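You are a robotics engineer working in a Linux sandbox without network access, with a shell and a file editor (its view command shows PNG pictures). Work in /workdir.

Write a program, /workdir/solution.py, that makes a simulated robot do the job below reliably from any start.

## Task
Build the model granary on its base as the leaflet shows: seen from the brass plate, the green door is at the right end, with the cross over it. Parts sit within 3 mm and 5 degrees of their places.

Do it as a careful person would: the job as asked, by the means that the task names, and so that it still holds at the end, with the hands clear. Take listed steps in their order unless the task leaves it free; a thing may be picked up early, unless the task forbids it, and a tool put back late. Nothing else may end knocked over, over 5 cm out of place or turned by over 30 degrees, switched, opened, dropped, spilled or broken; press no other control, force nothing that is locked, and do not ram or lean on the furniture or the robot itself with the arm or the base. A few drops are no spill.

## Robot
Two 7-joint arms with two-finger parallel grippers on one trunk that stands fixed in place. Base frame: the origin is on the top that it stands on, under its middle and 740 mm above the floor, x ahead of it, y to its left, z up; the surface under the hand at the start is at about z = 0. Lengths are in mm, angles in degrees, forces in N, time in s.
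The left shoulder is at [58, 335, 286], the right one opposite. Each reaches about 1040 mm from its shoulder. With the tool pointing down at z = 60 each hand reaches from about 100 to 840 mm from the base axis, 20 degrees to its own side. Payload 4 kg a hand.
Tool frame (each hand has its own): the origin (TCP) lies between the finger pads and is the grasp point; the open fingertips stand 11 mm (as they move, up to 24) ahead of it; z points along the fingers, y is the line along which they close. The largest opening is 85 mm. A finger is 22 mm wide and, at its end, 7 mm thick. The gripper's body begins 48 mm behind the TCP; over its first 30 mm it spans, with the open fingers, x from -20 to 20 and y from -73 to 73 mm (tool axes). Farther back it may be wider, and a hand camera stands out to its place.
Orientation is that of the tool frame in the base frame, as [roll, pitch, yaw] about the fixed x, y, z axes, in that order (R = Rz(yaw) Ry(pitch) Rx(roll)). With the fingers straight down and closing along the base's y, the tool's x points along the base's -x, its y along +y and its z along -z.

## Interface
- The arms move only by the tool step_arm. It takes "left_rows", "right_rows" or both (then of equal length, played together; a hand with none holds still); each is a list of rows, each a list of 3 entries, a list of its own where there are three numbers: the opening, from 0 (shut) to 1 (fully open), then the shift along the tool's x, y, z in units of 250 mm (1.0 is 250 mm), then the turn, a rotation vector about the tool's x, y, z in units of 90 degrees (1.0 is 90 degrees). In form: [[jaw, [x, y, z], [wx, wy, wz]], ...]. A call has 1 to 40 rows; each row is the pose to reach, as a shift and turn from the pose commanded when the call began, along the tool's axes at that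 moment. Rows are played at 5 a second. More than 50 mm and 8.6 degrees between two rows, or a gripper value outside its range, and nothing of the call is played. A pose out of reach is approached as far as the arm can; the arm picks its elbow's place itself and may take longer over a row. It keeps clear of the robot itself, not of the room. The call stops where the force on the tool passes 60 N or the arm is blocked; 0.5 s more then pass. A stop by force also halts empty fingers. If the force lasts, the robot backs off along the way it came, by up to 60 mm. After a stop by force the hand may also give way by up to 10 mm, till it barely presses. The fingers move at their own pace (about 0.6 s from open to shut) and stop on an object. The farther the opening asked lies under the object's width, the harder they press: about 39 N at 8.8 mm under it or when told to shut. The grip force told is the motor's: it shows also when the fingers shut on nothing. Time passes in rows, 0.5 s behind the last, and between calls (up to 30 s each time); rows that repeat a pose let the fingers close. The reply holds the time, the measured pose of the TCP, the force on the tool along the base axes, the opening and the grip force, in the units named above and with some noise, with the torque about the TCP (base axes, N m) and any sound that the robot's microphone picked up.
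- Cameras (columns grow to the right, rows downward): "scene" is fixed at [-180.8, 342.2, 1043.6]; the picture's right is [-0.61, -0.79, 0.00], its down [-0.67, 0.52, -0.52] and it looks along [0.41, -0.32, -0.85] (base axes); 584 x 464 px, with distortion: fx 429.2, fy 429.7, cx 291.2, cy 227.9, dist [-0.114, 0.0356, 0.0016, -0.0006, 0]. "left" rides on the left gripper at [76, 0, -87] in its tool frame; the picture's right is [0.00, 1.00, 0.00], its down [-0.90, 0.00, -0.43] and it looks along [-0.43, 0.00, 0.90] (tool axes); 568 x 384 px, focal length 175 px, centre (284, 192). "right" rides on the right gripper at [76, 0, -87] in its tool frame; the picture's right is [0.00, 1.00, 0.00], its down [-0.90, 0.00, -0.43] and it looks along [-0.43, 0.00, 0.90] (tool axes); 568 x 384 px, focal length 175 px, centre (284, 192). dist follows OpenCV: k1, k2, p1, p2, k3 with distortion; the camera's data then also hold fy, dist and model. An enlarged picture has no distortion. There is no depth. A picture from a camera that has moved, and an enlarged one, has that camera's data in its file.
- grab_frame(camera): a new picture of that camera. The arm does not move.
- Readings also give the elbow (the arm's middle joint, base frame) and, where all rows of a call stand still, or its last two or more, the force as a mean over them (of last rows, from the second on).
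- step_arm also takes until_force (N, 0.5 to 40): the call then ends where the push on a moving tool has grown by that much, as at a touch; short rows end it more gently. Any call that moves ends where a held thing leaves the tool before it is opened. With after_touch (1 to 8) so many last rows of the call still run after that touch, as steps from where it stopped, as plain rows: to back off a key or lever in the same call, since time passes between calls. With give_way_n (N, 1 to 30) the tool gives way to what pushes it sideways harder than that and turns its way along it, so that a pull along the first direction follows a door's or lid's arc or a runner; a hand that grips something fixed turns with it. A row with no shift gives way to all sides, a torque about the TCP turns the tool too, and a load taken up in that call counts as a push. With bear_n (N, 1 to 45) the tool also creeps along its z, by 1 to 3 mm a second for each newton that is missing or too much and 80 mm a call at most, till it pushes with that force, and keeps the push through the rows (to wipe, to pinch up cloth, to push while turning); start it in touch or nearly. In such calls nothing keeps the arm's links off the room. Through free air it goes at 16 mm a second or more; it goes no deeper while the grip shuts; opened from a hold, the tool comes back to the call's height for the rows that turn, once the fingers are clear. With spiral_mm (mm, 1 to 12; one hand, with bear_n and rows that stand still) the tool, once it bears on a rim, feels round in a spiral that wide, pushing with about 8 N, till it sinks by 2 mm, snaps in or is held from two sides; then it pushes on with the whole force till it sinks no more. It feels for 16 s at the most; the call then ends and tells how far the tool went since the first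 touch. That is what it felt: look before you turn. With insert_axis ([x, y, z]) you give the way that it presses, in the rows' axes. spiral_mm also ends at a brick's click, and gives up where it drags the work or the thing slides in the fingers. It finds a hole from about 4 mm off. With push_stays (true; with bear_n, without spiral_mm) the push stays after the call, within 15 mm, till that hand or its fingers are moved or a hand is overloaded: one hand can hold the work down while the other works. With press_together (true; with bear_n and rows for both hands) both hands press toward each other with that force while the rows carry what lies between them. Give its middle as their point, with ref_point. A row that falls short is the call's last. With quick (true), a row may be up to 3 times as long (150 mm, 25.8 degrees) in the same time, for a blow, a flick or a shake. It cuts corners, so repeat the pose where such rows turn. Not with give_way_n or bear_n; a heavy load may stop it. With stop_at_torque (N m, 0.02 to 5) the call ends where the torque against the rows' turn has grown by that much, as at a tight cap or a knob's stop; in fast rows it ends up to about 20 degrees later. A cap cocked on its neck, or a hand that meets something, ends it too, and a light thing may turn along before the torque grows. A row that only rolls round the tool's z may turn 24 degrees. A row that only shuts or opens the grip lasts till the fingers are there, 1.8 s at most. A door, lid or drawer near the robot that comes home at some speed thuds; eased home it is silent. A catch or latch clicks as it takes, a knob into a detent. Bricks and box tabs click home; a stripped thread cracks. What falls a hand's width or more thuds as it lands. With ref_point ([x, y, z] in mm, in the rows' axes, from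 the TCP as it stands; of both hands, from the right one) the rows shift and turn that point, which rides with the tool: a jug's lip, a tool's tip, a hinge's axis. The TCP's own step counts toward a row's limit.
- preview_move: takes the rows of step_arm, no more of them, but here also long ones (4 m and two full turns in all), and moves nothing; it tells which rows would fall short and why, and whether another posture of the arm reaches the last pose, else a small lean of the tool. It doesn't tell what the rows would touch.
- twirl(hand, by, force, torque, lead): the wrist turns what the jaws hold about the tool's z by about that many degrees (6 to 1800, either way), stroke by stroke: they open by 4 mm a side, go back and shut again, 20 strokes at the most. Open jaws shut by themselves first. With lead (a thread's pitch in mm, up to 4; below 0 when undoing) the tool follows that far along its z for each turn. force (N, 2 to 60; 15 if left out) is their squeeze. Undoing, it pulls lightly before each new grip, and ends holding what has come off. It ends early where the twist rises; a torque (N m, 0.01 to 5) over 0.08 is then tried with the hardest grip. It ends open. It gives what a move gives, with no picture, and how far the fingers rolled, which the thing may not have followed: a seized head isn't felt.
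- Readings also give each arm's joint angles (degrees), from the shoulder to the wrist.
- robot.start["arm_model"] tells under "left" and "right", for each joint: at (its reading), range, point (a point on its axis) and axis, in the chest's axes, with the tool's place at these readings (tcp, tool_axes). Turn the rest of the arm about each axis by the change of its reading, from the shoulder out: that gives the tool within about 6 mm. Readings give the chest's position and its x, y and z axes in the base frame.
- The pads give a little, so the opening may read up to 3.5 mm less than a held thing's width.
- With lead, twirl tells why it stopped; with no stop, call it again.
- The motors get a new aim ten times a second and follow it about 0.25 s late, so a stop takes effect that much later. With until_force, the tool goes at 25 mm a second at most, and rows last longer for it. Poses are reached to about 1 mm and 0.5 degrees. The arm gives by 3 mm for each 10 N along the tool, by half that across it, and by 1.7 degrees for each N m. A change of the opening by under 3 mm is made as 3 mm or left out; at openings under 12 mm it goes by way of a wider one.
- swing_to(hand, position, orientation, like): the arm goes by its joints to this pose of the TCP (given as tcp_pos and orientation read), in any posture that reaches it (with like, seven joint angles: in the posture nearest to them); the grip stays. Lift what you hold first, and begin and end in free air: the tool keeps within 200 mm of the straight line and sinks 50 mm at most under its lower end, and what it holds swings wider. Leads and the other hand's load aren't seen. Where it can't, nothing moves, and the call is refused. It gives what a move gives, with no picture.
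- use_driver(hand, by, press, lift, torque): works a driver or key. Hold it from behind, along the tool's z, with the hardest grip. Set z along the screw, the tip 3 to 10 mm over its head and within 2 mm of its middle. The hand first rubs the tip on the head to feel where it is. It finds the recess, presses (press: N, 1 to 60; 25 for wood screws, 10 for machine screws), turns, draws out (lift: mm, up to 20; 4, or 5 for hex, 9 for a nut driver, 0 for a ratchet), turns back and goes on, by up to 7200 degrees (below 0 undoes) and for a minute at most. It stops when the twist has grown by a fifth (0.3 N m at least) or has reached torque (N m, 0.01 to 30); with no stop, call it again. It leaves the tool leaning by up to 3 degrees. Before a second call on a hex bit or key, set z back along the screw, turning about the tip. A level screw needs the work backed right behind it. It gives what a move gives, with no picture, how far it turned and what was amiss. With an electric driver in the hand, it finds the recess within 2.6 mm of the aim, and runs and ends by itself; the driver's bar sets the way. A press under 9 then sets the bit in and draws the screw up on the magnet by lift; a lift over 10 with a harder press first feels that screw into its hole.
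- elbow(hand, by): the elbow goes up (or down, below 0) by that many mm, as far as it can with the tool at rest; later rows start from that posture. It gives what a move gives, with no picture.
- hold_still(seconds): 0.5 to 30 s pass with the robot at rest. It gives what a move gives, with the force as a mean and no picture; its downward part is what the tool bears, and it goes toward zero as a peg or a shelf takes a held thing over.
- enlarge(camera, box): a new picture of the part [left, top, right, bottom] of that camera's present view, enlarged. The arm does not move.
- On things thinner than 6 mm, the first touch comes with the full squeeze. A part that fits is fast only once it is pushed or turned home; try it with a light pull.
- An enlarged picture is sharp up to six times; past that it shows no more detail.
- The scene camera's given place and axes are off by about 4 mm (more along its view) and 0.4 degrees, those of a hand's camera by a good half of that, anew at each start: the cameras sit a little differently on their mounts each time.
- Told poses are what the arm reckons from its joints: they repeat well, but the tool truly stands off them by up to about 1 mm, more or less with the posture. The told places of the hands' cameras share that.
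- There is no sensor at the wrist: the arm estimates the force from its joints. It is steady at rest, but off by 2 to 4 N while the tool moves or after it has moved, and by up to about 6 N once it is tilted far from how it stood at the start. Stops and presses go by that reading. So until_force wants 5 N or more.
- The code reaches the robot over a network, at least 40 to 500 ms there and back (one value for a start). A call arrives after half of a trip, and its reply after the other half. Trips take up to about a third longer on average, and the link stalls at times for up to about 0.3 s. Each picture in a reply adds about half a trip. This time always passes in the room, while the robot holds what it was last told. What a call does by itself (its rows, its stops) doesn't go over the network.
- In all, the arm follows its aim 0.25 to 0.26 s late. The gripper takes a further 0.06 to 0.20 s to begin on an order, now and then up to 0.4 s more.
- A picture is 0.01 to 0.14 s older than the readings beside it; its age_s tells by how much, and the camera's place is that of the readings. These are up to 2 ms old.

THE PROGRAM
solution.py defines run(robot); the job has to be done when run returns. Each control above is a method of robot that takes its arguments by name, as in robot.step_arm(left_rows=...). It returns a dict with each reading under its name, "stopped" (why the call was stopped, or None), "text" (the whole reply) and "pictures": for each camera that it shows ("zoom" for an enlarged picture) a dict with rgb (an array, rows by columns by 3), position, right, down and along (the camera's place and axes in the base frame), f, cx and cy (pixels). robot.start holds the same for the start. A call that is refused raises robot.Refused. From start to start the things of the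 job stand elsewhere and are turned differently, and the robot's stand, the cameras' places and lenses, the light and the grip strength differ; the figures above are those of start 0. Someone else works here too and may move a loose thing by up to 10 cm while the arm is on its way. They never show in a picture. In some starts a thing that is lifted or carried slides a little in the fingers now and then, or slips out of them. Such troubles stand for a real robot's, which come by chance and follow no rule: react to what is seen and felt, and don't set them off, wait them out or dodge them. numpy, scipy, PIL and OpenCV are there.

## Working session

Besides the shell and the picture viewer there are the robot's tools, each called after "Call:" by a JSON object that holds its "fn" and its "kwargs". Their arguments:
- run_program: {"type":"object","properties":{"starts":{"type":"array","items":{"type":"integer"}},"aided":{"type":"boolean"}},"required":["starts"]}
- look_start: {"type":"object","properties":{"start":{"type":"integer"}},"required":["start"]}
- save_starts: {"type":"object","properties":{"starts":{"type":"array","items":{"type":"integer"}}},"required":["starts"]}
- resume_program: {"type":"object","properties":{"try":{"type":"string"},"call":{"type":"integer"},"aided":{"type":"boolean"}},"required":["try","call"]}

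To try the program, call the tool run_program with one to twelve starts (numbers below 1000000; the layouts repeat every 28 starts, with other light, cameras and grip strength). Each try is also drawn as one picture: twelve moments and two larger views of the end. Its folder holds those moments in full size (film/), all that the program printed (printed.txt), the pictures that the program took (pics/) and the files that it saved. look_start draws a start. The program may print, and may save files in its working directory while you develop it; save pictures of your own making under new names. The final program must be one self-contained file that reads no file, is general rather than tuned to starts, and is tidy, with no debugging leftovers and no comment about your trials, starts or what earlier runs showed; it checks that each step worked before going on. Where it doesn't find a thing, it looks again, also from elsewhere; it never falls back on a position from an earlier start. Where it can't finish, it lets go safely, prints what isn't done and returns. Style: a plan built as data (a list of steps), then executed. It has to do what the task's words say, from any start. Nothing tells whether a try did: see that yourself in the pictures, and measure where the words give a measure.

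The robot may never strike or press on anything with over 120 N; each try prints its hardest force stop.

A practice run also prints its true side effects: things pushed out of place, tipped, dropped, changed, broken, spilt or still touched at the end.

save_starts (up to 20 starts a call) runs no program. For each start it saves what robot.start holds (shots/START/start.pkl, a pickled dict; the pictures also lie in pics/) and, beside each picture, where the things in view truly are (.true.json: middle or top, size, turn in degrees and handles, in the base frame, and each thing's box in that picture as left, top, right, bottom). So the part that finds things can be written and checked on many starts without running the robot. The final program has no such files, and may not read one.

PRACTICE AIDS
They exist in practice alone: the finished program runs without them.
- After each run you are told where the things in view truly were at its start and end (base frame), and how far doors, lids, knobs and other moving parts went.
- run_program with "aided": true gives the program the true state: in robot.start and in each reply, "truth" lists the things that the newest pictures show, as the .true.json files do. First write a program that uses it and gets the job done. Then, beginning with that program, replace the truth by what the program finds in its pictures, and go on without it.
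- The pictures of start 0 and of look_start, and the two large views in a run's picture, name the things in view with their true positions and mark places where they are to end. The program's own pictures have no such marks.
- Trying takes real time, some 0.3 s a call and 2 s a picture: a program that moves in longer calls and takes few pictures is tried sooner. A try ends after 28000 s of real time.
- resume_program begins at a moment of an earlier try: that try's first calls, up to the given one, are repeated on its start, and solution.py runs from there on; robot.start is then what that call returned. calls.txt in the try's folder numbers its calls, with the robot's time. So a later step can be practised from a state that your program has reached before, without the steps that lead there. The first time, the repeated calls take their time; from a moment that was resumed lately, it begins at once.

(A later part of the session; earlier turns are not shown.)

Call:
{"fn": "run_program", "kwargs": {"starts": [63,64,65,66,67,68,69,70,71,72,73,74], "aided": true}}

```text
start 63: the program ran to its end; ended at 1396 s after 898 calls; force stops 0; side effects: none; picture: runs/041_start63/film.png
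truly, at the start (base frame, mm): granary base middle [154.0, 173.0, 11.0], turned 169.0 degrees; granary pillar middle [286.0, 315.0, 39.0], turned 4.0 degrees; pillar capstone middle [228.0, 668.0, 6.0], turned 34.0 degrees; granary pillar middle [362.0, 536.0, 39.0], turned 170.0 degrees; pillar capstone middle [504.0, 673.0, 6.0], turned 78.0 degrees; granary pillar middle [346.0, 259.0, 39.0], turned -50.0 degrees; pillar capstone middle [368.0, 423.0, 6.0], turned 105.0 degrees; granary pillar middle [85.0, 511.0, 39.0], turned -160.0 degrees; pillar capstone middle [402.0, 783.0, 6.0], turned 43.0 degrees; granary pillar middle [383.0, 320.0, 39.0], turned -156.0 degrees; pillar capstone middle [145.0, 418.0, 6.0], turned 134.0 degrees; granary pillar middle [373.0, 481.0, 39.0], turned 127.0 degrees; pillar capstone middle [350.0, 690.0, 6.0], turned -78.0 degrees; granary floor middle [276.0, -56.0, 19.0], turned -88.0 degrees; door gable middle [410.0, -75.0, 59.0], turned 78.0 degrees; plain gable middle [399.0, -130.0, 59.0], turned -102.0 degrees
truly, at the end (base frame, mm): granary base middle [154.0, 173.0, 11.0], turned 169.0 degrees; granary pillar middle [224.0, 129.0, 50.0], turned -101.0 degrees; pillar capstone middle [159.0, 202.0, 73.0], turned -82.0 degrees; granary pillar middle [72.0, 159.0, 50.0], turned 168.0 degrees; pillar capstone middle [82.0, 217.0, 73.0], turned -71.0 degrees; granary pillar middle [236.0, 185.0, 50.0], turned -11.0 degrees; pillar capstone middle [225.0, 129.0, 73.0], turned 33.0 degrees; granary pillar middle [148.0, 144.0, 50.0], turned -11.0 degrees; pillar capstone middle [72.0, 160.0, 73.0], turned -103.0 degrees; granary pillar middle [159.0, 201.0, 50.0], turned 169.0 degrees; granary pillar middle [83.0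, 216.0, 50.0], turned 78.0 degrees; pillar capstone middle [148.0, 145.0, 73.0], turned 166.0 degrees; granary floor middle [154.0, 172.0, 97.0], turned 168.0 degrees; door gable middle [53.0, 193.0, 133.0], turned 169.0 degrees; plain gable middle [257.0, 152.0, 133.0], turned -12.0 degrees; roof cross middle [53.0, 193.0, 227.0], turned 168.0 degrees
built 20 t 1396 894:The granary is built.

start 64: the program ran to its end; ended at 1194 s after 890 calls; force stops 0; side effects: none; picture: runs/041_start64/film.png
truly, at the start (base frame, mm): granary base middle [316.0, 85.0, 11.0], turned 4.0 degrees; granary pillar middle [587.0, 562.0, 39.0], turned 152.0 degrees; pillar capstone middle [406.0, 230.0, 6.0], turned 81.0 degrees; granary pillar middle [387.0, 318.0, 39.0], turned 25.0 degrees; pillar capstone middle [174.0, 615.0, 6.0], turned 116.0 degrees; granary pillar middle [128.0, 164.0, 39.0], turned -37.0 degrees; pillar capstone middle [421.0, 621.0, 6.0], turned -17.0 degrees; granary pillar middle [662.0, 463.0, 39.0], turned 12.0 degrees; pillar capstone middle [274.0, 533.0, 6.0], turned -19.0 degrees; granary pillar middle [396.0, 428.0, 39.0], turned -22.0 degrees; pillar capstone middle [446.0, 376.0, 6.0], turned -22.0 degrees; granary pillar middle [189.0, 307.0, 39.0], turned -24.0 degrees; pillar capstone middle [503.0, 541.0, 6.0], turned 9.0 degrees; granary floor middle [173.0, -135.0, 19.0], turned -18.0 degrees; door gable middle [373.0, -169.0, 59.0], turned 76.0 degrees; plain gable middle [359.0, -223.0, 59.0], turned -104.0 degrees
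truly, at the end (base frame, mm): granary base middle [316.0, 85.0, 11.0], turned 4.0 degrees; granary pillar middle [392.0, 120.0, 50.0], turned 94.0 degrees; pillar capstone middle [241.0, 51.0, 73.0], turned 55.0 degrees; granary pillar middle [318.0, 56.0, 50.0], turned -177.0 degrees; pillar capstone middle [393.0, 120.0, 73.0], turned 106.0 degrees; granary pillar middle [240.0, 52.0, 50.0], turned -86.0 degrees; pillar capstone middle [397.0, 62.0, 73.0], turned -89.0 degrees; granary pillar middle [396.0, 62.0, 50.0], turned 4.0 degrees; pillar capstone middle [318.0, 56.0, 73.0], turned 75.0 degrees; granary pillar middle [314.0, 115.0, 50.0], turned -177.0 degrees; pillar capstone middle [236.0, 110.0, 73.0], turned -46.0 degrees; granary pillar middle [236.0, 110.0, 50.0], turned -86.0 degrees; pillar capstone middle [315.0, 115.0, 73.0], turned 121.0 degrees; granary floor middle [317.0, 85.0, 97.0], turned -177.0 degrees; door gable middle [421.0, 92.0, 133.0], turned 3.0 degrees; plain gable middle [213.0, 80.0, 133.0], turned -177.0 degrees
built 20 t 1194 615:door gable: door gable does not go in | 882:The granary is built.

start 65: the program ran to its end; ended at 960 s after 860 calls; force stops 0; side effects: none; picture: runs/041_start65/film.png
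truly, at the start (base frame, mm): granary base middle [392.0, -279.0, 11.0], turned -89.0 degrees; granary pillar middle [259.0, -260.0, 39.0], turned -91.0 degrees; pillar capstone middle [401.0, 159.0, 6.0], turned 17.0 degrees; granary pillar middle [379.0, 44.0, 39.0], turned -44.0 degrees; pillar capstone middle [137.0, 72.0, 6.0], turned 129.0 degrees; granary pillar middle [184.0, -261.0, 39.0], turned 140.0 degrees; pillar capstone middle [327.0, 261.0, 6.0], turned -139.0 degrees; granary pillar middle [401.0, -58.0, 39.0], turned 167.0 degrees; pillar capstone middle [290.0, 142.0, 6.0], turned 74.0 degrees; granary pillar middle [398.0, -108.0, 39.0], turned -41.0 degrees; pillar capstone middle [113.0, 166.0, 6.0], turned -131.0 degrees; granary pillar middle [373.0, -11.0, 39.0], turned -62.0 degrees; pillar capstone middle [514.0, 178.0, 6.0], turned 77.0 degrees; granary floor middle [117.0, -509.0, 19.0], turned -144.0 degrees; door gable middle [395.0, -559.0, 59.0], turned 110.0 degrees; plain gable middle [414.0, -612.0, 59.0], turned -70.0 degrees
truly, at the end (base frame, mm): granary base middle [392.0, -279.0, 11.0], turned -89.0 degrees; granary pillar middle [364.0, -280.0, 50.0], turned -89.0 degrees; pillar capstone middle [420.0, -201.0, 73.0], turned -72.0 degrees; granary pillar middle [423.0, -356.0, 50.0], turned -179.0 degrees; pillar capstone middle [364.0, -281.0, 73.0], turned 157.0 degrees; granary pillar middle [421.0, -279.0, 50.0], turned 91.0 degrees; pillar capstone middle [423.0, -357.0, 73.0], turned -64.0 degrees; granary pillar middle [420.0, -201.0, 50.0], turned 91.0 degrees; pillar capstone middle [362.0, -202.0, 73.0], turned 12.0 degrees; granary pillar middle [362.0, -202.0, 50.0], turned 91.0 degrees; pillar capstone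 middle [366.0, -359.0, 73.0], turned -53.0 degrees; granary pillar middle [365.0, -358.0, 50.0], turned 91.0 degrees; pillar capstone middle [422.0, -279.0, 73.0], turned -177.0 degrees; granary floor middle [393.0, -279.0, 97.0], turned -89.0 degrees; door gable middle [395.0, -384.0, 133.0], turned -89.0 degrees; plain gable middle [391.0, -175.0, 133.0], turned 91.0 degrees
built 20 t 960 307:capstone 1: capstone is not where it was | 855:The granary is built.

start 66: the program ran to its end; ended at 1119 s after 878 calls; force stops 0; side effects: none; picture: runs/041_start66/film.png
truly, at the start (base frame, mm): granary base middle [366.0, -205.0, 11.0], turned -80.0 degrees; granary pillar middle [448.0, 71.0, 39.0], turned -83.0 degrees; pillar capstone middle [164.0, 229.0, 6.0], turned -114.0 degrees; granary pillar middle [342.0, -65.0, 29.0], turned 100.0 degrees; pillar capstone middle [153.0, -12.0, 6.0], turned 105.0 degrees; granary pillar middle [376.0, 75.0, 39.0], turned -152.0 degrees; pillar capstone middle [187.0, -120.0, 6.0], turned -150.0 degrees; granary pillar middle [525.0, -166.0, 39.0], turned -52.0 degrees; pillar capstone middle [382.0, 203.0, 6.0], turned -179.0 degrees; granary pillar middle [229.0, -262.0, 39.0], turned 116.0 degrees; pillar capstone middle [275.0, 264.0, 6.0], turned -149.0 degrees; granary pillar middle [247.0, 141.0, 39.0], turned -137.0 degrees; pillar capstone middle [501.0, -6.0, 6.0], turned 169.0 degrees; granary floor middle [380.0, -511.0, 19.0], turned -80.0 degrees; door gable middle [520.0, -464.0, 59.0], turned 97.0 degrees; plain gable middle [527.0, -520.0, 59.0], turned -83.0 degrees
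truly, at the end (base frame, mm): granary base middle [366.0, -205.0, 11.0], turned -80.0 degrees; granary pillar middle [351.0, -287.0, 50.0], turned 100.0 degrees; granary pillar middle [324.0, -133.0, 50.0], turned 10.0 degrees; granary pillar middle [395.0, -199.0, 50.0], turned 100.0 degrees; granary pillar middle [381.0, -123.0, 50.0], turned -170.0 degrees; pillar capstone middle [395.0, -200.0, 73.0], turned 55.0 degrees; granary pillar middle [338.0, -210.0, 50.0], turned 100.0 degrees; pillar capstone middle [408.0, -277.0, 73.0], turned 86.0 degrees; granary pillar middle [409.0, -277.0, 50.0], turned 10.0 degrees; pillar capstone middle [381.0, -124.0, 73.0], turned -79.0 degrees; granary floor middle [366.0, -204.0, 97.0], turned -79.0 degrees; door gable middle [386.0, -307.0, 133.0], turned -79.0 degrees; plain gable middle [347.0, -103.0, 133.0], turned 101.0 degrees; roof cross middle [386.0, -307.0, 227.0], turned -79.0 degrees; roof pinnacle middle [348.0, -102.0, 224.0], turned 101.0 degrees; slatted wall middle [330.0, -211.0, 124.0], turned 101.0 degrees
built 20 t 1119 737:roof: roof slip | 874:The granary is built.

start 67: the program ran to its end; ended at 1188 s after 860 calls; force stops 0; side effects: none; picture: runs/041_start67/film.png
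truly, at the start (base frame, mm): granary base middle [279.0, -260.0, 11.0], turned -80.0 degrees; granary pillar middle [305.0, 170.0, 39.0], turned 62.0 degrees; pillar capstone middle [20.0, -207.0, 6.0], turned -5.0 degrees; granary pillar middle [310.0, 45.0, 39.0], turned -25.0 degrees; pillar capstone middle [11.0, 142.0, 6.0], turned 23.0 degrees; granary pillar middle [305.0, -75.0, 39.0], turned -92.0 degrees; pillar capstone middle [239.0, 165.0, 6.0], turned 109.0 degrees; granary pillar middle [141.0, 110.0, 39.0], turned 174.0 degrees; pillar capstone middle [444.0, 217.0, 6.0], turned 69.0 degrees; granary pillar middle [115.0, -202.0, 39.0], turned 148.0 degrees; pillar capstone middle [-26.0, -82.0, 6.0], turned -87.0 degrees; granary pillar middle [324.0, 274.0, 39.0], turned -41.0 degrees; pillar capstone middle [213.0, 285.0, 6.0], turned 61.0 degrees; granary floor middle [250.0, -543.0, 19.0], turned -81.0 degrees; door gable middle [384.0, -506.0, 59.0], turned 82.0 degrees; plain gable middle [376.0, -561.0, 59.0], turned -98.0 degrees
truly, at the end (base frame, mm): granary base middle [279.0, -260.0, 11.0], turned -80.0 degrees; granary pillar middle [264.0, -341.0, 50.0], turned 100.0 degrees; granary pillar middle [251.0, -265.0, 50.0], turned -80.0 degrees; granary pillar middle [294.0, -177.0, 50.0], turned 100.0 degrees; pillar capstone middle [250.0, -265.0, 73.0], turned 60.0 degrees; pillar capstone middle [307.0, -254.0, 73.0], turned 96.0 degrees; granary pillar middle [322.0, -331.0, 50.0], turned 10.0 degrees; pillar capstone middle [322.0, -331.0, 73.0], turned -65.0 degrees; granary floor middle [280.0, -260.0, 97.0], turned -80.0 degrees; door gable middle [298.0, -362.0, 133.0], turned -80.0 degrees; plain gable middle [261.0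, -158.0, 133.0], turned 100.0 degrees; roof cross middle [298.0, -362.0, 227.0], turned 100.0 degrees; roof pinnacle middle [261.0, -157.0, 224.0], turned 100.0 degrees; slatted wall middle [242.0, -267.0, 124.0], turned 100.0 degrees; granary roof middle [279.0, -259.0, 178.0], turned -80.0 degrees; gable rack middle [380.0, -534.0, 9.0], turned -98.0 degrees
built 20 t 1188 855:The granary is built.

start 68: the program ran to its end; ended at 1103 s after 883 calls; force stops 0; side effects: none; picture: runs/041_start68/film.png
truly, at the start (base frame, mm): granary base middle [323.0, 216.0, 11.0], turned -95.0 degrees; granary pillar middle [215.0, 682.0, 39.0], turned 17.0 degrees; pillar capstone middle [449.0, 643.0, 6.0], turned 12.0 degrees; granary pillar middle [160.0, 220.0, 39.0], turned -46.0 degrees; pillar capstone middle [177.0, 618.0, 6.0], turned 30.0 degrees; granary pillar middle [192.0, 520.0, 39.0], turned -130.0 degrees; pillar capstone middle [355.0, 607.0, 6.0], turned 18.0 degrees; granary pillar middle [452.0, 538.0, 39.0], turned 5.0 degrees; pillar capstone middle [359.0, 692.0, 6.0], turned -86.0 degrees; granary pillar middle [235.0, 356.0, 39.0], turned 167.0 degrees; pillar capstone middle [452.0, 329.0, 6.0], turned 52.0 degrees; granary pillar middle [292.0, 579.0, 39.0], turned -30.0 degrees; pillar capstone middle [484.0, 765.0, 6.0], turned -7.0 degrees; granary floor middle [201.0, 19.0, 19.0], turned 177.0 degrees; door gable middle [376.0, -90.0, 59.0], turned 79.0 degrees; plain gable middle [365.0, -145.0, 59.0], turned -101.0 degrees
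truly, at the end (base frame, mm): granary base middle [323.0, 216.0, 11.0], turned -95.0 degrees; granary pillar middle [346.0, 135.0, 50.0], turned -95.0 degrees; pillar capstone middle [352.0, 214.0, 73.0], turned -83.0 degrees; granary pillar middle [359.0, 291.0, 50.0], turned -5.0 degrees; pillar capstone middle [296.0, 219.0, 73.0], turned -95.0 degrees; granary pillar middle [295.0, 219.0, 50.0], turned 175.0 degrees; pillar capstone middle [359.0, 291.0, 73.0], turned -62.0 degrees; granary pillar middle [353.0, 213.0, 50.0], turned -5.0 degrees; pillar capstone middle [288.0, 140.0, 73.0], turned 55.0 degrees; granary pillar middle [301.0, 296.0, 50.0], turned 175.0 degrees; pillar capstone middle [301.0, 296.0, 73.0], turned -27.0 degrees; granary pillar middle [288.0, 140.0, 50.0], turned 175.0 degrees; pillar capstone middle [346.0, 136.0, 73.0], turned -150.0 degrees; granary floor middle [324.0, 216.0, 97.0], turned -95.0 degrees; door gable middle [316.0, 112.0, 133.0], turned -95.0 degrees; plain gable middle [332.0, 319.0, 133.0], turned 85.0 degrees
built 19 t 1103 802:pinnacle: pinnacle slip | 880:pinnacle: pinnacle cannot be moved | 880:Stopped: no way is left for pinnacle.  Not done: pinnacle, c

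start 69: the program ran to its end; ended at 1264 s after 897 calls; force stops 0; side effects: none; picture: runs/041_start69/film.png
truly, at the start (base frame, mm): granary base middle [327.0, -119.0, 11.0], turned -75.0 degrees; granary pillar middle [311.0, 315.0, 39.0], turned 130.0 degrees; pillar capstone middle [175.0, 343.0, 6.0], turned -98.0 degrees; granary pillar middle [334.0, 161.0, 12.0], turned -93.0 degrees; pillar capstone middle [28.0, 137.0, 6.0], turned -114.0 degrees; granary pillar middle [73.0, 70.0, 39.0], turned -153.0 degrees; pillar capstone middle [177.0, 261.0, 6.0], turned -83.0 degrees; granary pillar middle [454.0, -126.0, 39.0], turned 164.0 degrees; pillar capstone middle [33.0, 217.0, 6.0], turned 132.0 degrees; granary pillar middle [188.0, -191.0, 39.0], turned 115.0 degrees; pillar capstone middle [274.0, 376.0, 6.0], turned -104.0 degrees; granary pillar middle [135.0, -84.0, 39.0], turned -46.0 degrees; pillar capstone middle [366.0, 441.0, 6.0], turned -85.0 degrees; granary floor middle [213.0, -439.0, 19.0], turned 18.0 degrees; door gable middle [457.0, -328.0, 59.0], turned 89.0 degrees; plain gable middle [456.0, -384.0, 59.0], turned -91.0 degrees
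truly, at the end (base frame, mm): granary base middle [327.0, -119.0, 11.0], turned -75.0 degrees; granary pillar middle [376.0, -186.0, 50.0], turned 105.0 degrees; granary pillar middle [355.0, -111.0, 50.0], turned 105.0 degrees; granary pillar middle [320.0, -202.0, 50.0], turned -164.0 degrees; granary pillar middle [334.0, -36.0, 50.0], turned -75.0 degrees; pillar capstone middle [319.0, -201.0, 73.0], turned 166.0 degrees; pillar capstone middle [376.0, -187.0, 73.0], turned -145.0 degrees; granary floor middle [328.0, -118.0, 97.0], turned 105.0 degrees; door gable middle [356.0, -218.0, 133.0], turned -74.0 degrees; roof cross middle [356.0, -219.0, 227.0], turned 105.0 degrees; roof pinnacle middle [300.0, -18.0, 224.0], turned 106.0 degrees; granary roof middle [328.0, -118.0, 178.0], turned -75.0 degrees
built 20 t 1264 892:The granary is built.

start 70: the program ran to its end; ended at 1203 s after 871 calls; force stops 0; side effects: none; picture: runs/041_start70/film.png
truly, at the start (base frame, mm): granary base middle [310.0, -311.0, 11.0], turned 14.0 degrees; granary pillar middle [376.0, -58.0, 39.0], turned -74.0 degrees; pillar capstone middle [207.0, -127.0, 6.0], turned 96.0 degrees; granary pillar middle [531.0, -157.0, 39.0], turned -76.0 degrees; pillar capstone middle [80.0, 110.0, 6.0], turned -108.0 degrees; granary pillar middle [274.0, -127.0, 39.0], turned -122.0 degrees; pillar capstone middle [152.0, 181.0, 6.0], turned -84.0 degrees; granary pillar middle [346.0, 46.0, 39.0], turned 173.0 degrees; pillar capstone middle [323.0, 256.0, 6.0], turned 64.0 degrees; granary pillar middle [27.0, -106.0, 39.0], turned 5.0 degrees; pillar capstone middle [419.0, 265.0, 6.0], turned 71.0 degrees; granary pillar middle [421.0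, -108.0, 39.0], turned 109.0 degrees; pillar capstone middle [341.0, 111.0, 6.0], turned 117.0 degrees; granary floor middle [239.0, -612.0, 19.0], turned 73.0 degrees; door gable middle [478.0, -458.0, 59.0], turned 80.0 degrees; plain gable middle [468.0, -514.0, 59.0], turned -100.0 degrees
truly, at the end (base frame, mm): granary base middle [310.0, -311.0, 11.0], turned 14.0 degrees; granary pillar middle [304.0, -281.0, 50.0], turned 14.0 degrees; pillar capstone middle [241.0, -356.0, 73.0], turned 35.0 degrees; granary pillar middle [317.0, -338.0, 50.0], turned -76.0 degrees; pillar capstone middle [316.0, -339.0, 73.0], turned -123.0 degrees; granary pillar middle [241.0, -356.0, 50.0], turned -166.0 degrees; pillar capstone middle [304.0, -282.0, 73.0], turned 33.0 degrees; granary pillar middle [392.0, -319.0, 50.0], turned -167.0 degrees; pillar capstone middle [392.0, -319.0, 73.0], turned -104.0 degrees; granary pillar middle [379.0, -263.0, 50.0], turned -77.0 degrees; pillar capstone middle [379.0, -264.0, 73.0], turned -172.0 degrees; granary pillar middle [227.0, -300.0, 50.0], turned 103.0 degrees; pillar capstone middle [227.0, -300.0, 73.0], turned 26.0 degrees; granary floor middle [310.0, -309.0, 97.0], turned -166.0 degrees; door gable middle [411.0, -284.0, 133.0], turned 13.0 degrees; plain gable middle [209.0, -334.0, 133.0], turned -166.0 degrees
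built 20 t 1203 252:pillar 6: right arm finds no way to [ 392. -260.   98.] | 463:capstone 6: capstone is not where it was | 867:The granary is built.

start 71: the program ran to its end; ended at 1142 s after 901 calls; force stops 0; side effects: none; picture: runs/041_start71/film.png
truly, at the start (base frame, mm): granary base middle [334.0, 31.0, 11.0], turned -95.0 degrees; granary pillar middle [537.0, 61.0, 39.0], turned 29.0 degrees; pillar capstone middle [576.0, 461.0, 6.0], turned -15.0 degrees; granary pillar middle [300.0, 606.0, 39.0], turned 129.0 degrees; pillar capstone middle [546.0, 558.0, 6.0], turned 47.0 degrees; granary pillar middle [501.0, -32.0, 39.0], turned -147.0 degrees; pillar capstone middle [232.0, 410.0, 6.0], turned 65.0 degrees; granary pillar middle [167.0, 32.0, 39.0], turned -48.0 degrees; pillar capstone middle [79.0, 227.0, 6.0], turned 177.0 degrees; granary pillar middle [413.0, 290.0, 39.0], turned -74.0 degrees; pillar capstone middle [247.0, 495.0, 6.0], turned 47.0 degrees; granary pillar middle [149.0, 365.0, 39.0], turned 136.0 degrees; pillar capstone middle [302.0, 405.0, 6.0], turned 159.0 degrees; granary floor middle [145.0, -174.0, 19.0], turned -180.0 degrees; door gable middle [403.0, -205.0, 59.0], turned 84.0 degrees; plain gable middle [397.0, -261.0, 59.0], turned -96.0 degrees
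truly, at the end (base frame, mm): granary base middle [334.0, 31.0, 11.0], turned -95.0 degrees; granary pillar middle [371.0, 106.0, 50.0], turned 175.0 degrees; pillar capstone middle [300.0, -45.0, 73.0], turned 114.0 degrees; granary pillar middle [358.0, -49.0, 50.0], turned -5.0 degrees; pillar capstone middle [359.0, -49.0, 73.0], turned 176.0 degrees; granary pillar middle [364.0, 29.0, 50.0], turned 175.0 degrees; granary pillar middle [300.0, -44.0, 50.0], turned -5.0 degrees; pillar capstone middle [371.0, 106.0, 73.0], turned -102.0 degrees; granary floor middle [336.0, 32.0, 97.0], turned 85.0 degrees; door gable middle [328.0, -72.0, 133.0], turned -95.0 degrees; roof cross middle [328.0, -72.0, 227.0], turned -95.0 degrees; roof pinnacle middle [345.0, 135.0, 224.0], turned -95.0 degrees; granary roof middle [336.0, 31.0, 178.0], turned -95.0 degrees
built 20 t 1142 500:capstone 6: capstone is not where it was | 895:The granary is built.

start 72: the program ran to its end; ended at 950 s after 823 calls; force stops 0; side effects: none; picture: runs/041_start72/film.png
truly, at the start (base frame, mm): granary base middle [355.0, -201.0, 11.0], turned -82.0 degrees; granary pillar middle [147.0, 91.0, 39.0], turned -72.0 degrees; pillar capstone middle [371.0, 309.0, 6.0], turned -65.0 degrees; granary pillar middle [369.0, 61.0, 39.0], turned 63.0 degrees; pillar capstone middle [128.0, 212.0, 6.0], turned -171.0 degrees; granary pillar middle [189.0, 130.0, 39.0], turned 99.0 degrees; pillar capstone middle [268.0, 337.0, 6.0], turned -75.0 degrees; granary pillar middle [475.0, 190.0, 39.0], turned 152.0 degrees; pillar capstone middle [203.0, 197.0, 6.0], turned -6.0 degrees; granary pillar middle [143.0, -152.0, 39.0], turned 179.0 degrees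; pillar capstone middle [109.0, -26.0, 6.0], turned 154.0 degrees; granary pillar middle [400.0, 143.0, 39.0], turned 14.0 degrees; pillar capstone middle [591.0, 259.0, 6.0], turned -114.0 degrees; granary floor middle [257.0, -486.0, 19.0], turned 31.0 degrees; door gable middle [469.0, -474.0, 59.0], turned 98.0 degrees; plain gable middle [477.0, -530.0, 59.0], turned -82.0 degrees
truly, at the end (base frame, mm): granary base middle [355.0, -201.0, 11.0], turned -82.0 degrees; granary pillar middle [327.0, -205.0, 50.0], turned -172.0 degrees; pillar capstone middle [338.0, -283.0, 73.0], turned 124.0 degrees; granary pillar middle [372.0, -120.0, 50.0], turned 8.0 degrees; granary pillar middle [338.0, -282.0, 50.0], turned 98.0 degrees; pillar capstone middle [395.0, -275.0, 73.0], turned -21.0 degrees; granary pillar middle [395.0, -275.0, 50.0], turned 8.0 degrees; pillar capstone middle [373.0, -120.0, 73.0], turned 17.0 degrees; granary pillar middle [315.0, -129.0, 50.0], turned 98.0 degrees; granary pillar middle [385.0, -197.0, 50.0], turned -82.0 degrees; pillar capstone middle [385.0, -197.0, 73.0], turned 121.0 degrees; granary floor middle [356.0, -201.0, 97.0], turned 98.0 degrees; door gable middle [372.0, -305.0, 133.0], turned -82.0 degrees; plain gable middle [342.0, -99.0, 133.0], turned 98.0 degrees; roof cross middle [535.0, -203.0, 30.0], turned 15.0 degrees; roof pinnacle middle [684.0, -399.0, 27.0], turned 10.0 degrees
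built 17 t 950 367:capstone 3: capstone is not where it was | 794:roof: roof slip | 820:roof: roof cannot be moved | 820:Stopped: no way is left for roof.  Not done: roof, cross, pi

start 73: the program ran to its end; ended at 1480 s after 1068 calls; force stops 0; side effects: none; picture: runs/041_start73/film.png
truly, at the start (base frame, mm): granary base middle [361.0, -216.0, 11.0], turned -84.0 degrees; granary pillar middle [491.0, -96.0, 39.0], turned 124.0 degrees; pillar capstone middle [529.0, 282.0, 6.0], turned 16.0 degrees; granary pillar middle [98.0, -48.0, 39.0], turned -21.0 degrees; pillar capstone middle [107.0, 245.0, 6.0], turned -139.0 degrees; granary pillar middle [503.0, -173.0, 39.0], turned 2.0 degrees; pillar capstone middle [364.0, 104.0, 6.0], turned -120.0 degrees; granary pillar middle [421.0, -28.0, 39.0], turned -150.0 degrees; pillar capstone middle [340.0, 173.0, 6.0], turned -157.0 degrees; granary pillar middle [154.0, 101.0, 39.0], turned -145.0 degrees; pillar capstone middle [234.0, 173.0, 6.0], turned -175.0 degrees; granary pillar middle [215.0, -212.0, 39.0], turned -160.0 degrees; pillar capstone middle [220.0, 260.0, 6.0], turned 125.0 degrees; granary floor middle [213.0, -518.0, 19.0], turned -74.0 degrees; door gable middle [483.0, -472.0, 59.0], turned 99.0 degrees; plain gable middle [491.0, -528.0, 59.0], turned -81.0 degrees
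truly, at the end (base frame, mm): granary base middle [361.0, -216.0, 11.0], turned -84.0 degrees; granary pillar middle [391.0, -212.0, 50.0], turned 6.0 degrees; pillar capstone middle [400.0, -290.0, 73.0], turned -111.0 degrees; granary pillar middle [342.0, -296.0, 50.0], turned 7.0 degrees; granary pillar middle [333.0, -218.0, 50.0], turned -84.0 degrees; pillar capstone middle [324.0, -141.0, 73.0], turned -128.0 degrees; granary pillar middle [382.0, -134.0, 50.0], turned 96.0 degrees; pillar capstone middle [382.0, -135.0, 73.0], turned -75.0 degrees; granary pillar middle [399.0, -289.0, 50.0], turned -174.0 degrees; granary pillar middle [324.0, -141.0, 50.0], turned -174.0 degrees; granary floor middle [363.0, -216.0, 97.0], turned 96.0 degrees; door gable middle [375.0, -319.0, 133.0], turned -84.0 degrees; plain gable middle [352.0, -112.0, 133.0], turned 96.0 degrees; roof cross middle [375.0, -319.0, 227.0], turned -83.0 degrees; roof pinnacle middle [352.0, -111.0, 224.0], turned -84.0 degrees; slatted wall middle [326.0, -219.0, 124.0], turned 96.0 degrees
built 20 t 1480 189:pillar 4: pillar does not sit in fingers as it should | 191:pillar 4: pillar slip | 313:pillar 6: pillar slip | 515:capstone 4: capstone slip | 949:cross: cross slip | 1063:The granary is built.

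start 74: the program ran to its end; ended at 1160 s after 855 calls; force stops 0; side effects: none; picture: runs/041_start74/film.png
truly, at the start (base frame, mm): granary base middle [390.0, -276.0, 11.0], turned -169.0 degrees; granary pillar middle [248.0, 122.0, 39.0], turned -47.0 degrees; pillar capstone middle [74.0, 187.0, 6.0], turned 58.0 degrees; granary pillar middle [314.0, -147.0, 39.0], turned -105.0 degrees; granary pillar middle [369.0, -125.0, 39.0], turned 154.0 degrees; pillar capstone middle [287.0, 305.0, 6.0], turned -128.0 degrees; granary pillar middle [169.0, 134.0, 39.0], turned -128.0 degrees; pillar capstone middle [166.0, 20.0, 6.0], turned 178.0 degrees; granary pillar middle [400.0, -41.0, 39.0], turned 125.0 degrees; pillar capstone middle [245.0, 211.0, 6.0], turned -27.0 degrees; granary pillar middle [92.0, -1.0, 39.0], turned 4.0 degrees; pillar capstone middle [572.0, 200.0, 6.0], turned -30.0 degrees; granary floor middle [147.0, -599.0, 19.0], turned 112.0 degrees; door gable middle [437.0, -538.0, 59.0], turned 87.0 degrees; plain gable middle [434.0, -594.0, 59.0], turned -93.0 degrees; roof cross middle [417.0, -445.0, 30.0], turned 150.0 degrees
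truly, at the end (base frame, mm): granary base middle [390.0, -276.0, 11.0], turned -169.0 degrees; granary pillar middle [309.0, -263.0, 50.0], turned 101.0 degrees; granary pillar middle [472.0, -290.0, 50.0], turned -169.0 degrees; granary pillar middle [461.0, -234.0, 50.0], turned 11.0 degrees; pillar capstone middle [319.0, -320.0, 73.0], turned 49.0 degrees; granary pillar middle [319.0, -320.0, 50.0], turned 11.0 degrees; pillar capstone middle [472.0, -291.0, 73.0], turned -36.0 degrees; granary pillar middle [385.0, -248.0, 50.0], turned 101.0 degrees; pillar capstone middle [384.0, -248.0, 73.0], turned -1.0 degrees; granary pillar middle [396.0, -305.0, 50.0], turned -78.0 degrees; pillar capstone middle [396.0, -305.0, 73.0], turned -154.0 degrees; granary floor middle [390.0, -277.0, 97.0], turned -169.0 degrees; door gable middle [289.0, -296.0, 133.0], turned -169.0 degrees; plain gable middle [493.0, -257.0, 133.0], turned 11.0 degrees; roof cross middle [288.0, -296.0, 227.0], turned 11.0 degrees; roof pinnacle middle [493.0, -257.0, 224.0], turned 11.0 degrees
built 20 t 1160 852:The granary is built.
```

```bash
cd /workdir; ls; wc -l src/*.py; ls runs | tail -30; cat build.sh lg.sh
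```

```text
bak
build.sh
core.py
dev.py
devlog.py
devtail.py
dg.py
e1.py
e10.py
e11.py
e12.py
e13.py
e14.py
e15.py
e16.py
e2.py
e3.py
e4.py
e5.py
e6.py
e7.py
e8.py
e9.py
ed.py
emb.py
ev.py
fake.py
geo.py
inj.py
lay
lay2
lg.sh
lib0.py
m1.py
m2.py
m3.py
m4.py
m5.py
map.py
mk.sh
mklay.py
mont.py
mountL0.pkl
mountR0.pkl
pics
reg.py
res.py
rf.py
rs.py
runs
rw.py
sf.py
shots
sim.py
solution.py
src
start0
t1.py
t10.py
t11.py
t12.py
t13.py
t14.py
t15.py
t16.py
t2.py
t20.py
t21.py
t3.py
t30.py
t31.py
t32.py
t33.py
t34.py
t35.py
t36.py
t37.py
t38.py
t39.py
t4.py
t40.py
t41.py
t42.py
t43.py
t44.py
t5.py
t50.py
t51.py
t52.py
t53.py
t54.py
t55.py
t56.py
t57.py
t6.py
t60.py
t61.py
t62.py
t63.py
t64.py
t65.py
t66.py
t7.py
t70.py
t71.py
t72.py
t73.py
t74.py
t75.py
t76.py
t77.py
t78.py
t79.py
t8.py
t80.py
t81.py
t82.py
t83.py
t84.py
t85.py
t86.py
t87.py
t9.py
th.py
ts.py
v
   234 src/a_geom.py
    31 src/b_grip.py
   142 src/c_parts.py
   224 src/d_fit.py
    48 src/e_table.py
   226 src/f_arm.py
   254 src/g_find.py
   364 src/h_cell.py
   317 src/i_plan.py
    37 src/j_steps.py
   325 src/k_build.py
   201 src/l_run.py
  2403 total
035_start54
035_start55
036_start56
036_start57
036_start58
036_start59
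036_start60
036_start61
036_start62
036_start75
036_start78
036_start80
036_start81
036_start82
037_start59
038_start59
039_start78
040_start80
041_start63
041_start64
041_start65
041_start66
041_start67
041_start68
041_start69
041_start70
041_start71
041_start72
041_start73
041_start74
#!/bin/sh
cd /workdir; cat src/*.py > core.py
#!/bin/sh
# lg.sh RUN from to
awk -v a=$2 -v b=$3 '{n=substr($1,2)+0} n>=a&&n<=b' runs/$1/log.txt | grep -v untwist | grep -v -- '-> \[' | grep -v STEP | python3 -c "
import sys,re
L=[re.sub(r'\s+',' ',l).strip() for l in sys.stdin]; out=[]
for l in L:
    l=re.sub(r'the force on the tool changed by.*','touch',l); l=re.sub(r'^\[(\d+) \d+s\]',r'\1',l); l=re.sub(r'(?<!su )(-?\d+\.\d*)',lambda m:'%g'%(round(float(m.group(1)),1)+0),l).replace('[ ','[').replace(' ]',']').replace('sight_whole','load').replace('fitted','load').replace('slid_down','load').replace('swung','load').replace(' moved','')
    if ' load ' in l and out and ' load ' in out[-1] and l.split()[0]==out[-1].split()[0]: out[-1]+=' '+re.search(r'su 0(\S+)',l).group(1)
    else: out.append(l[:140])
print('\n'.join(out))"
```

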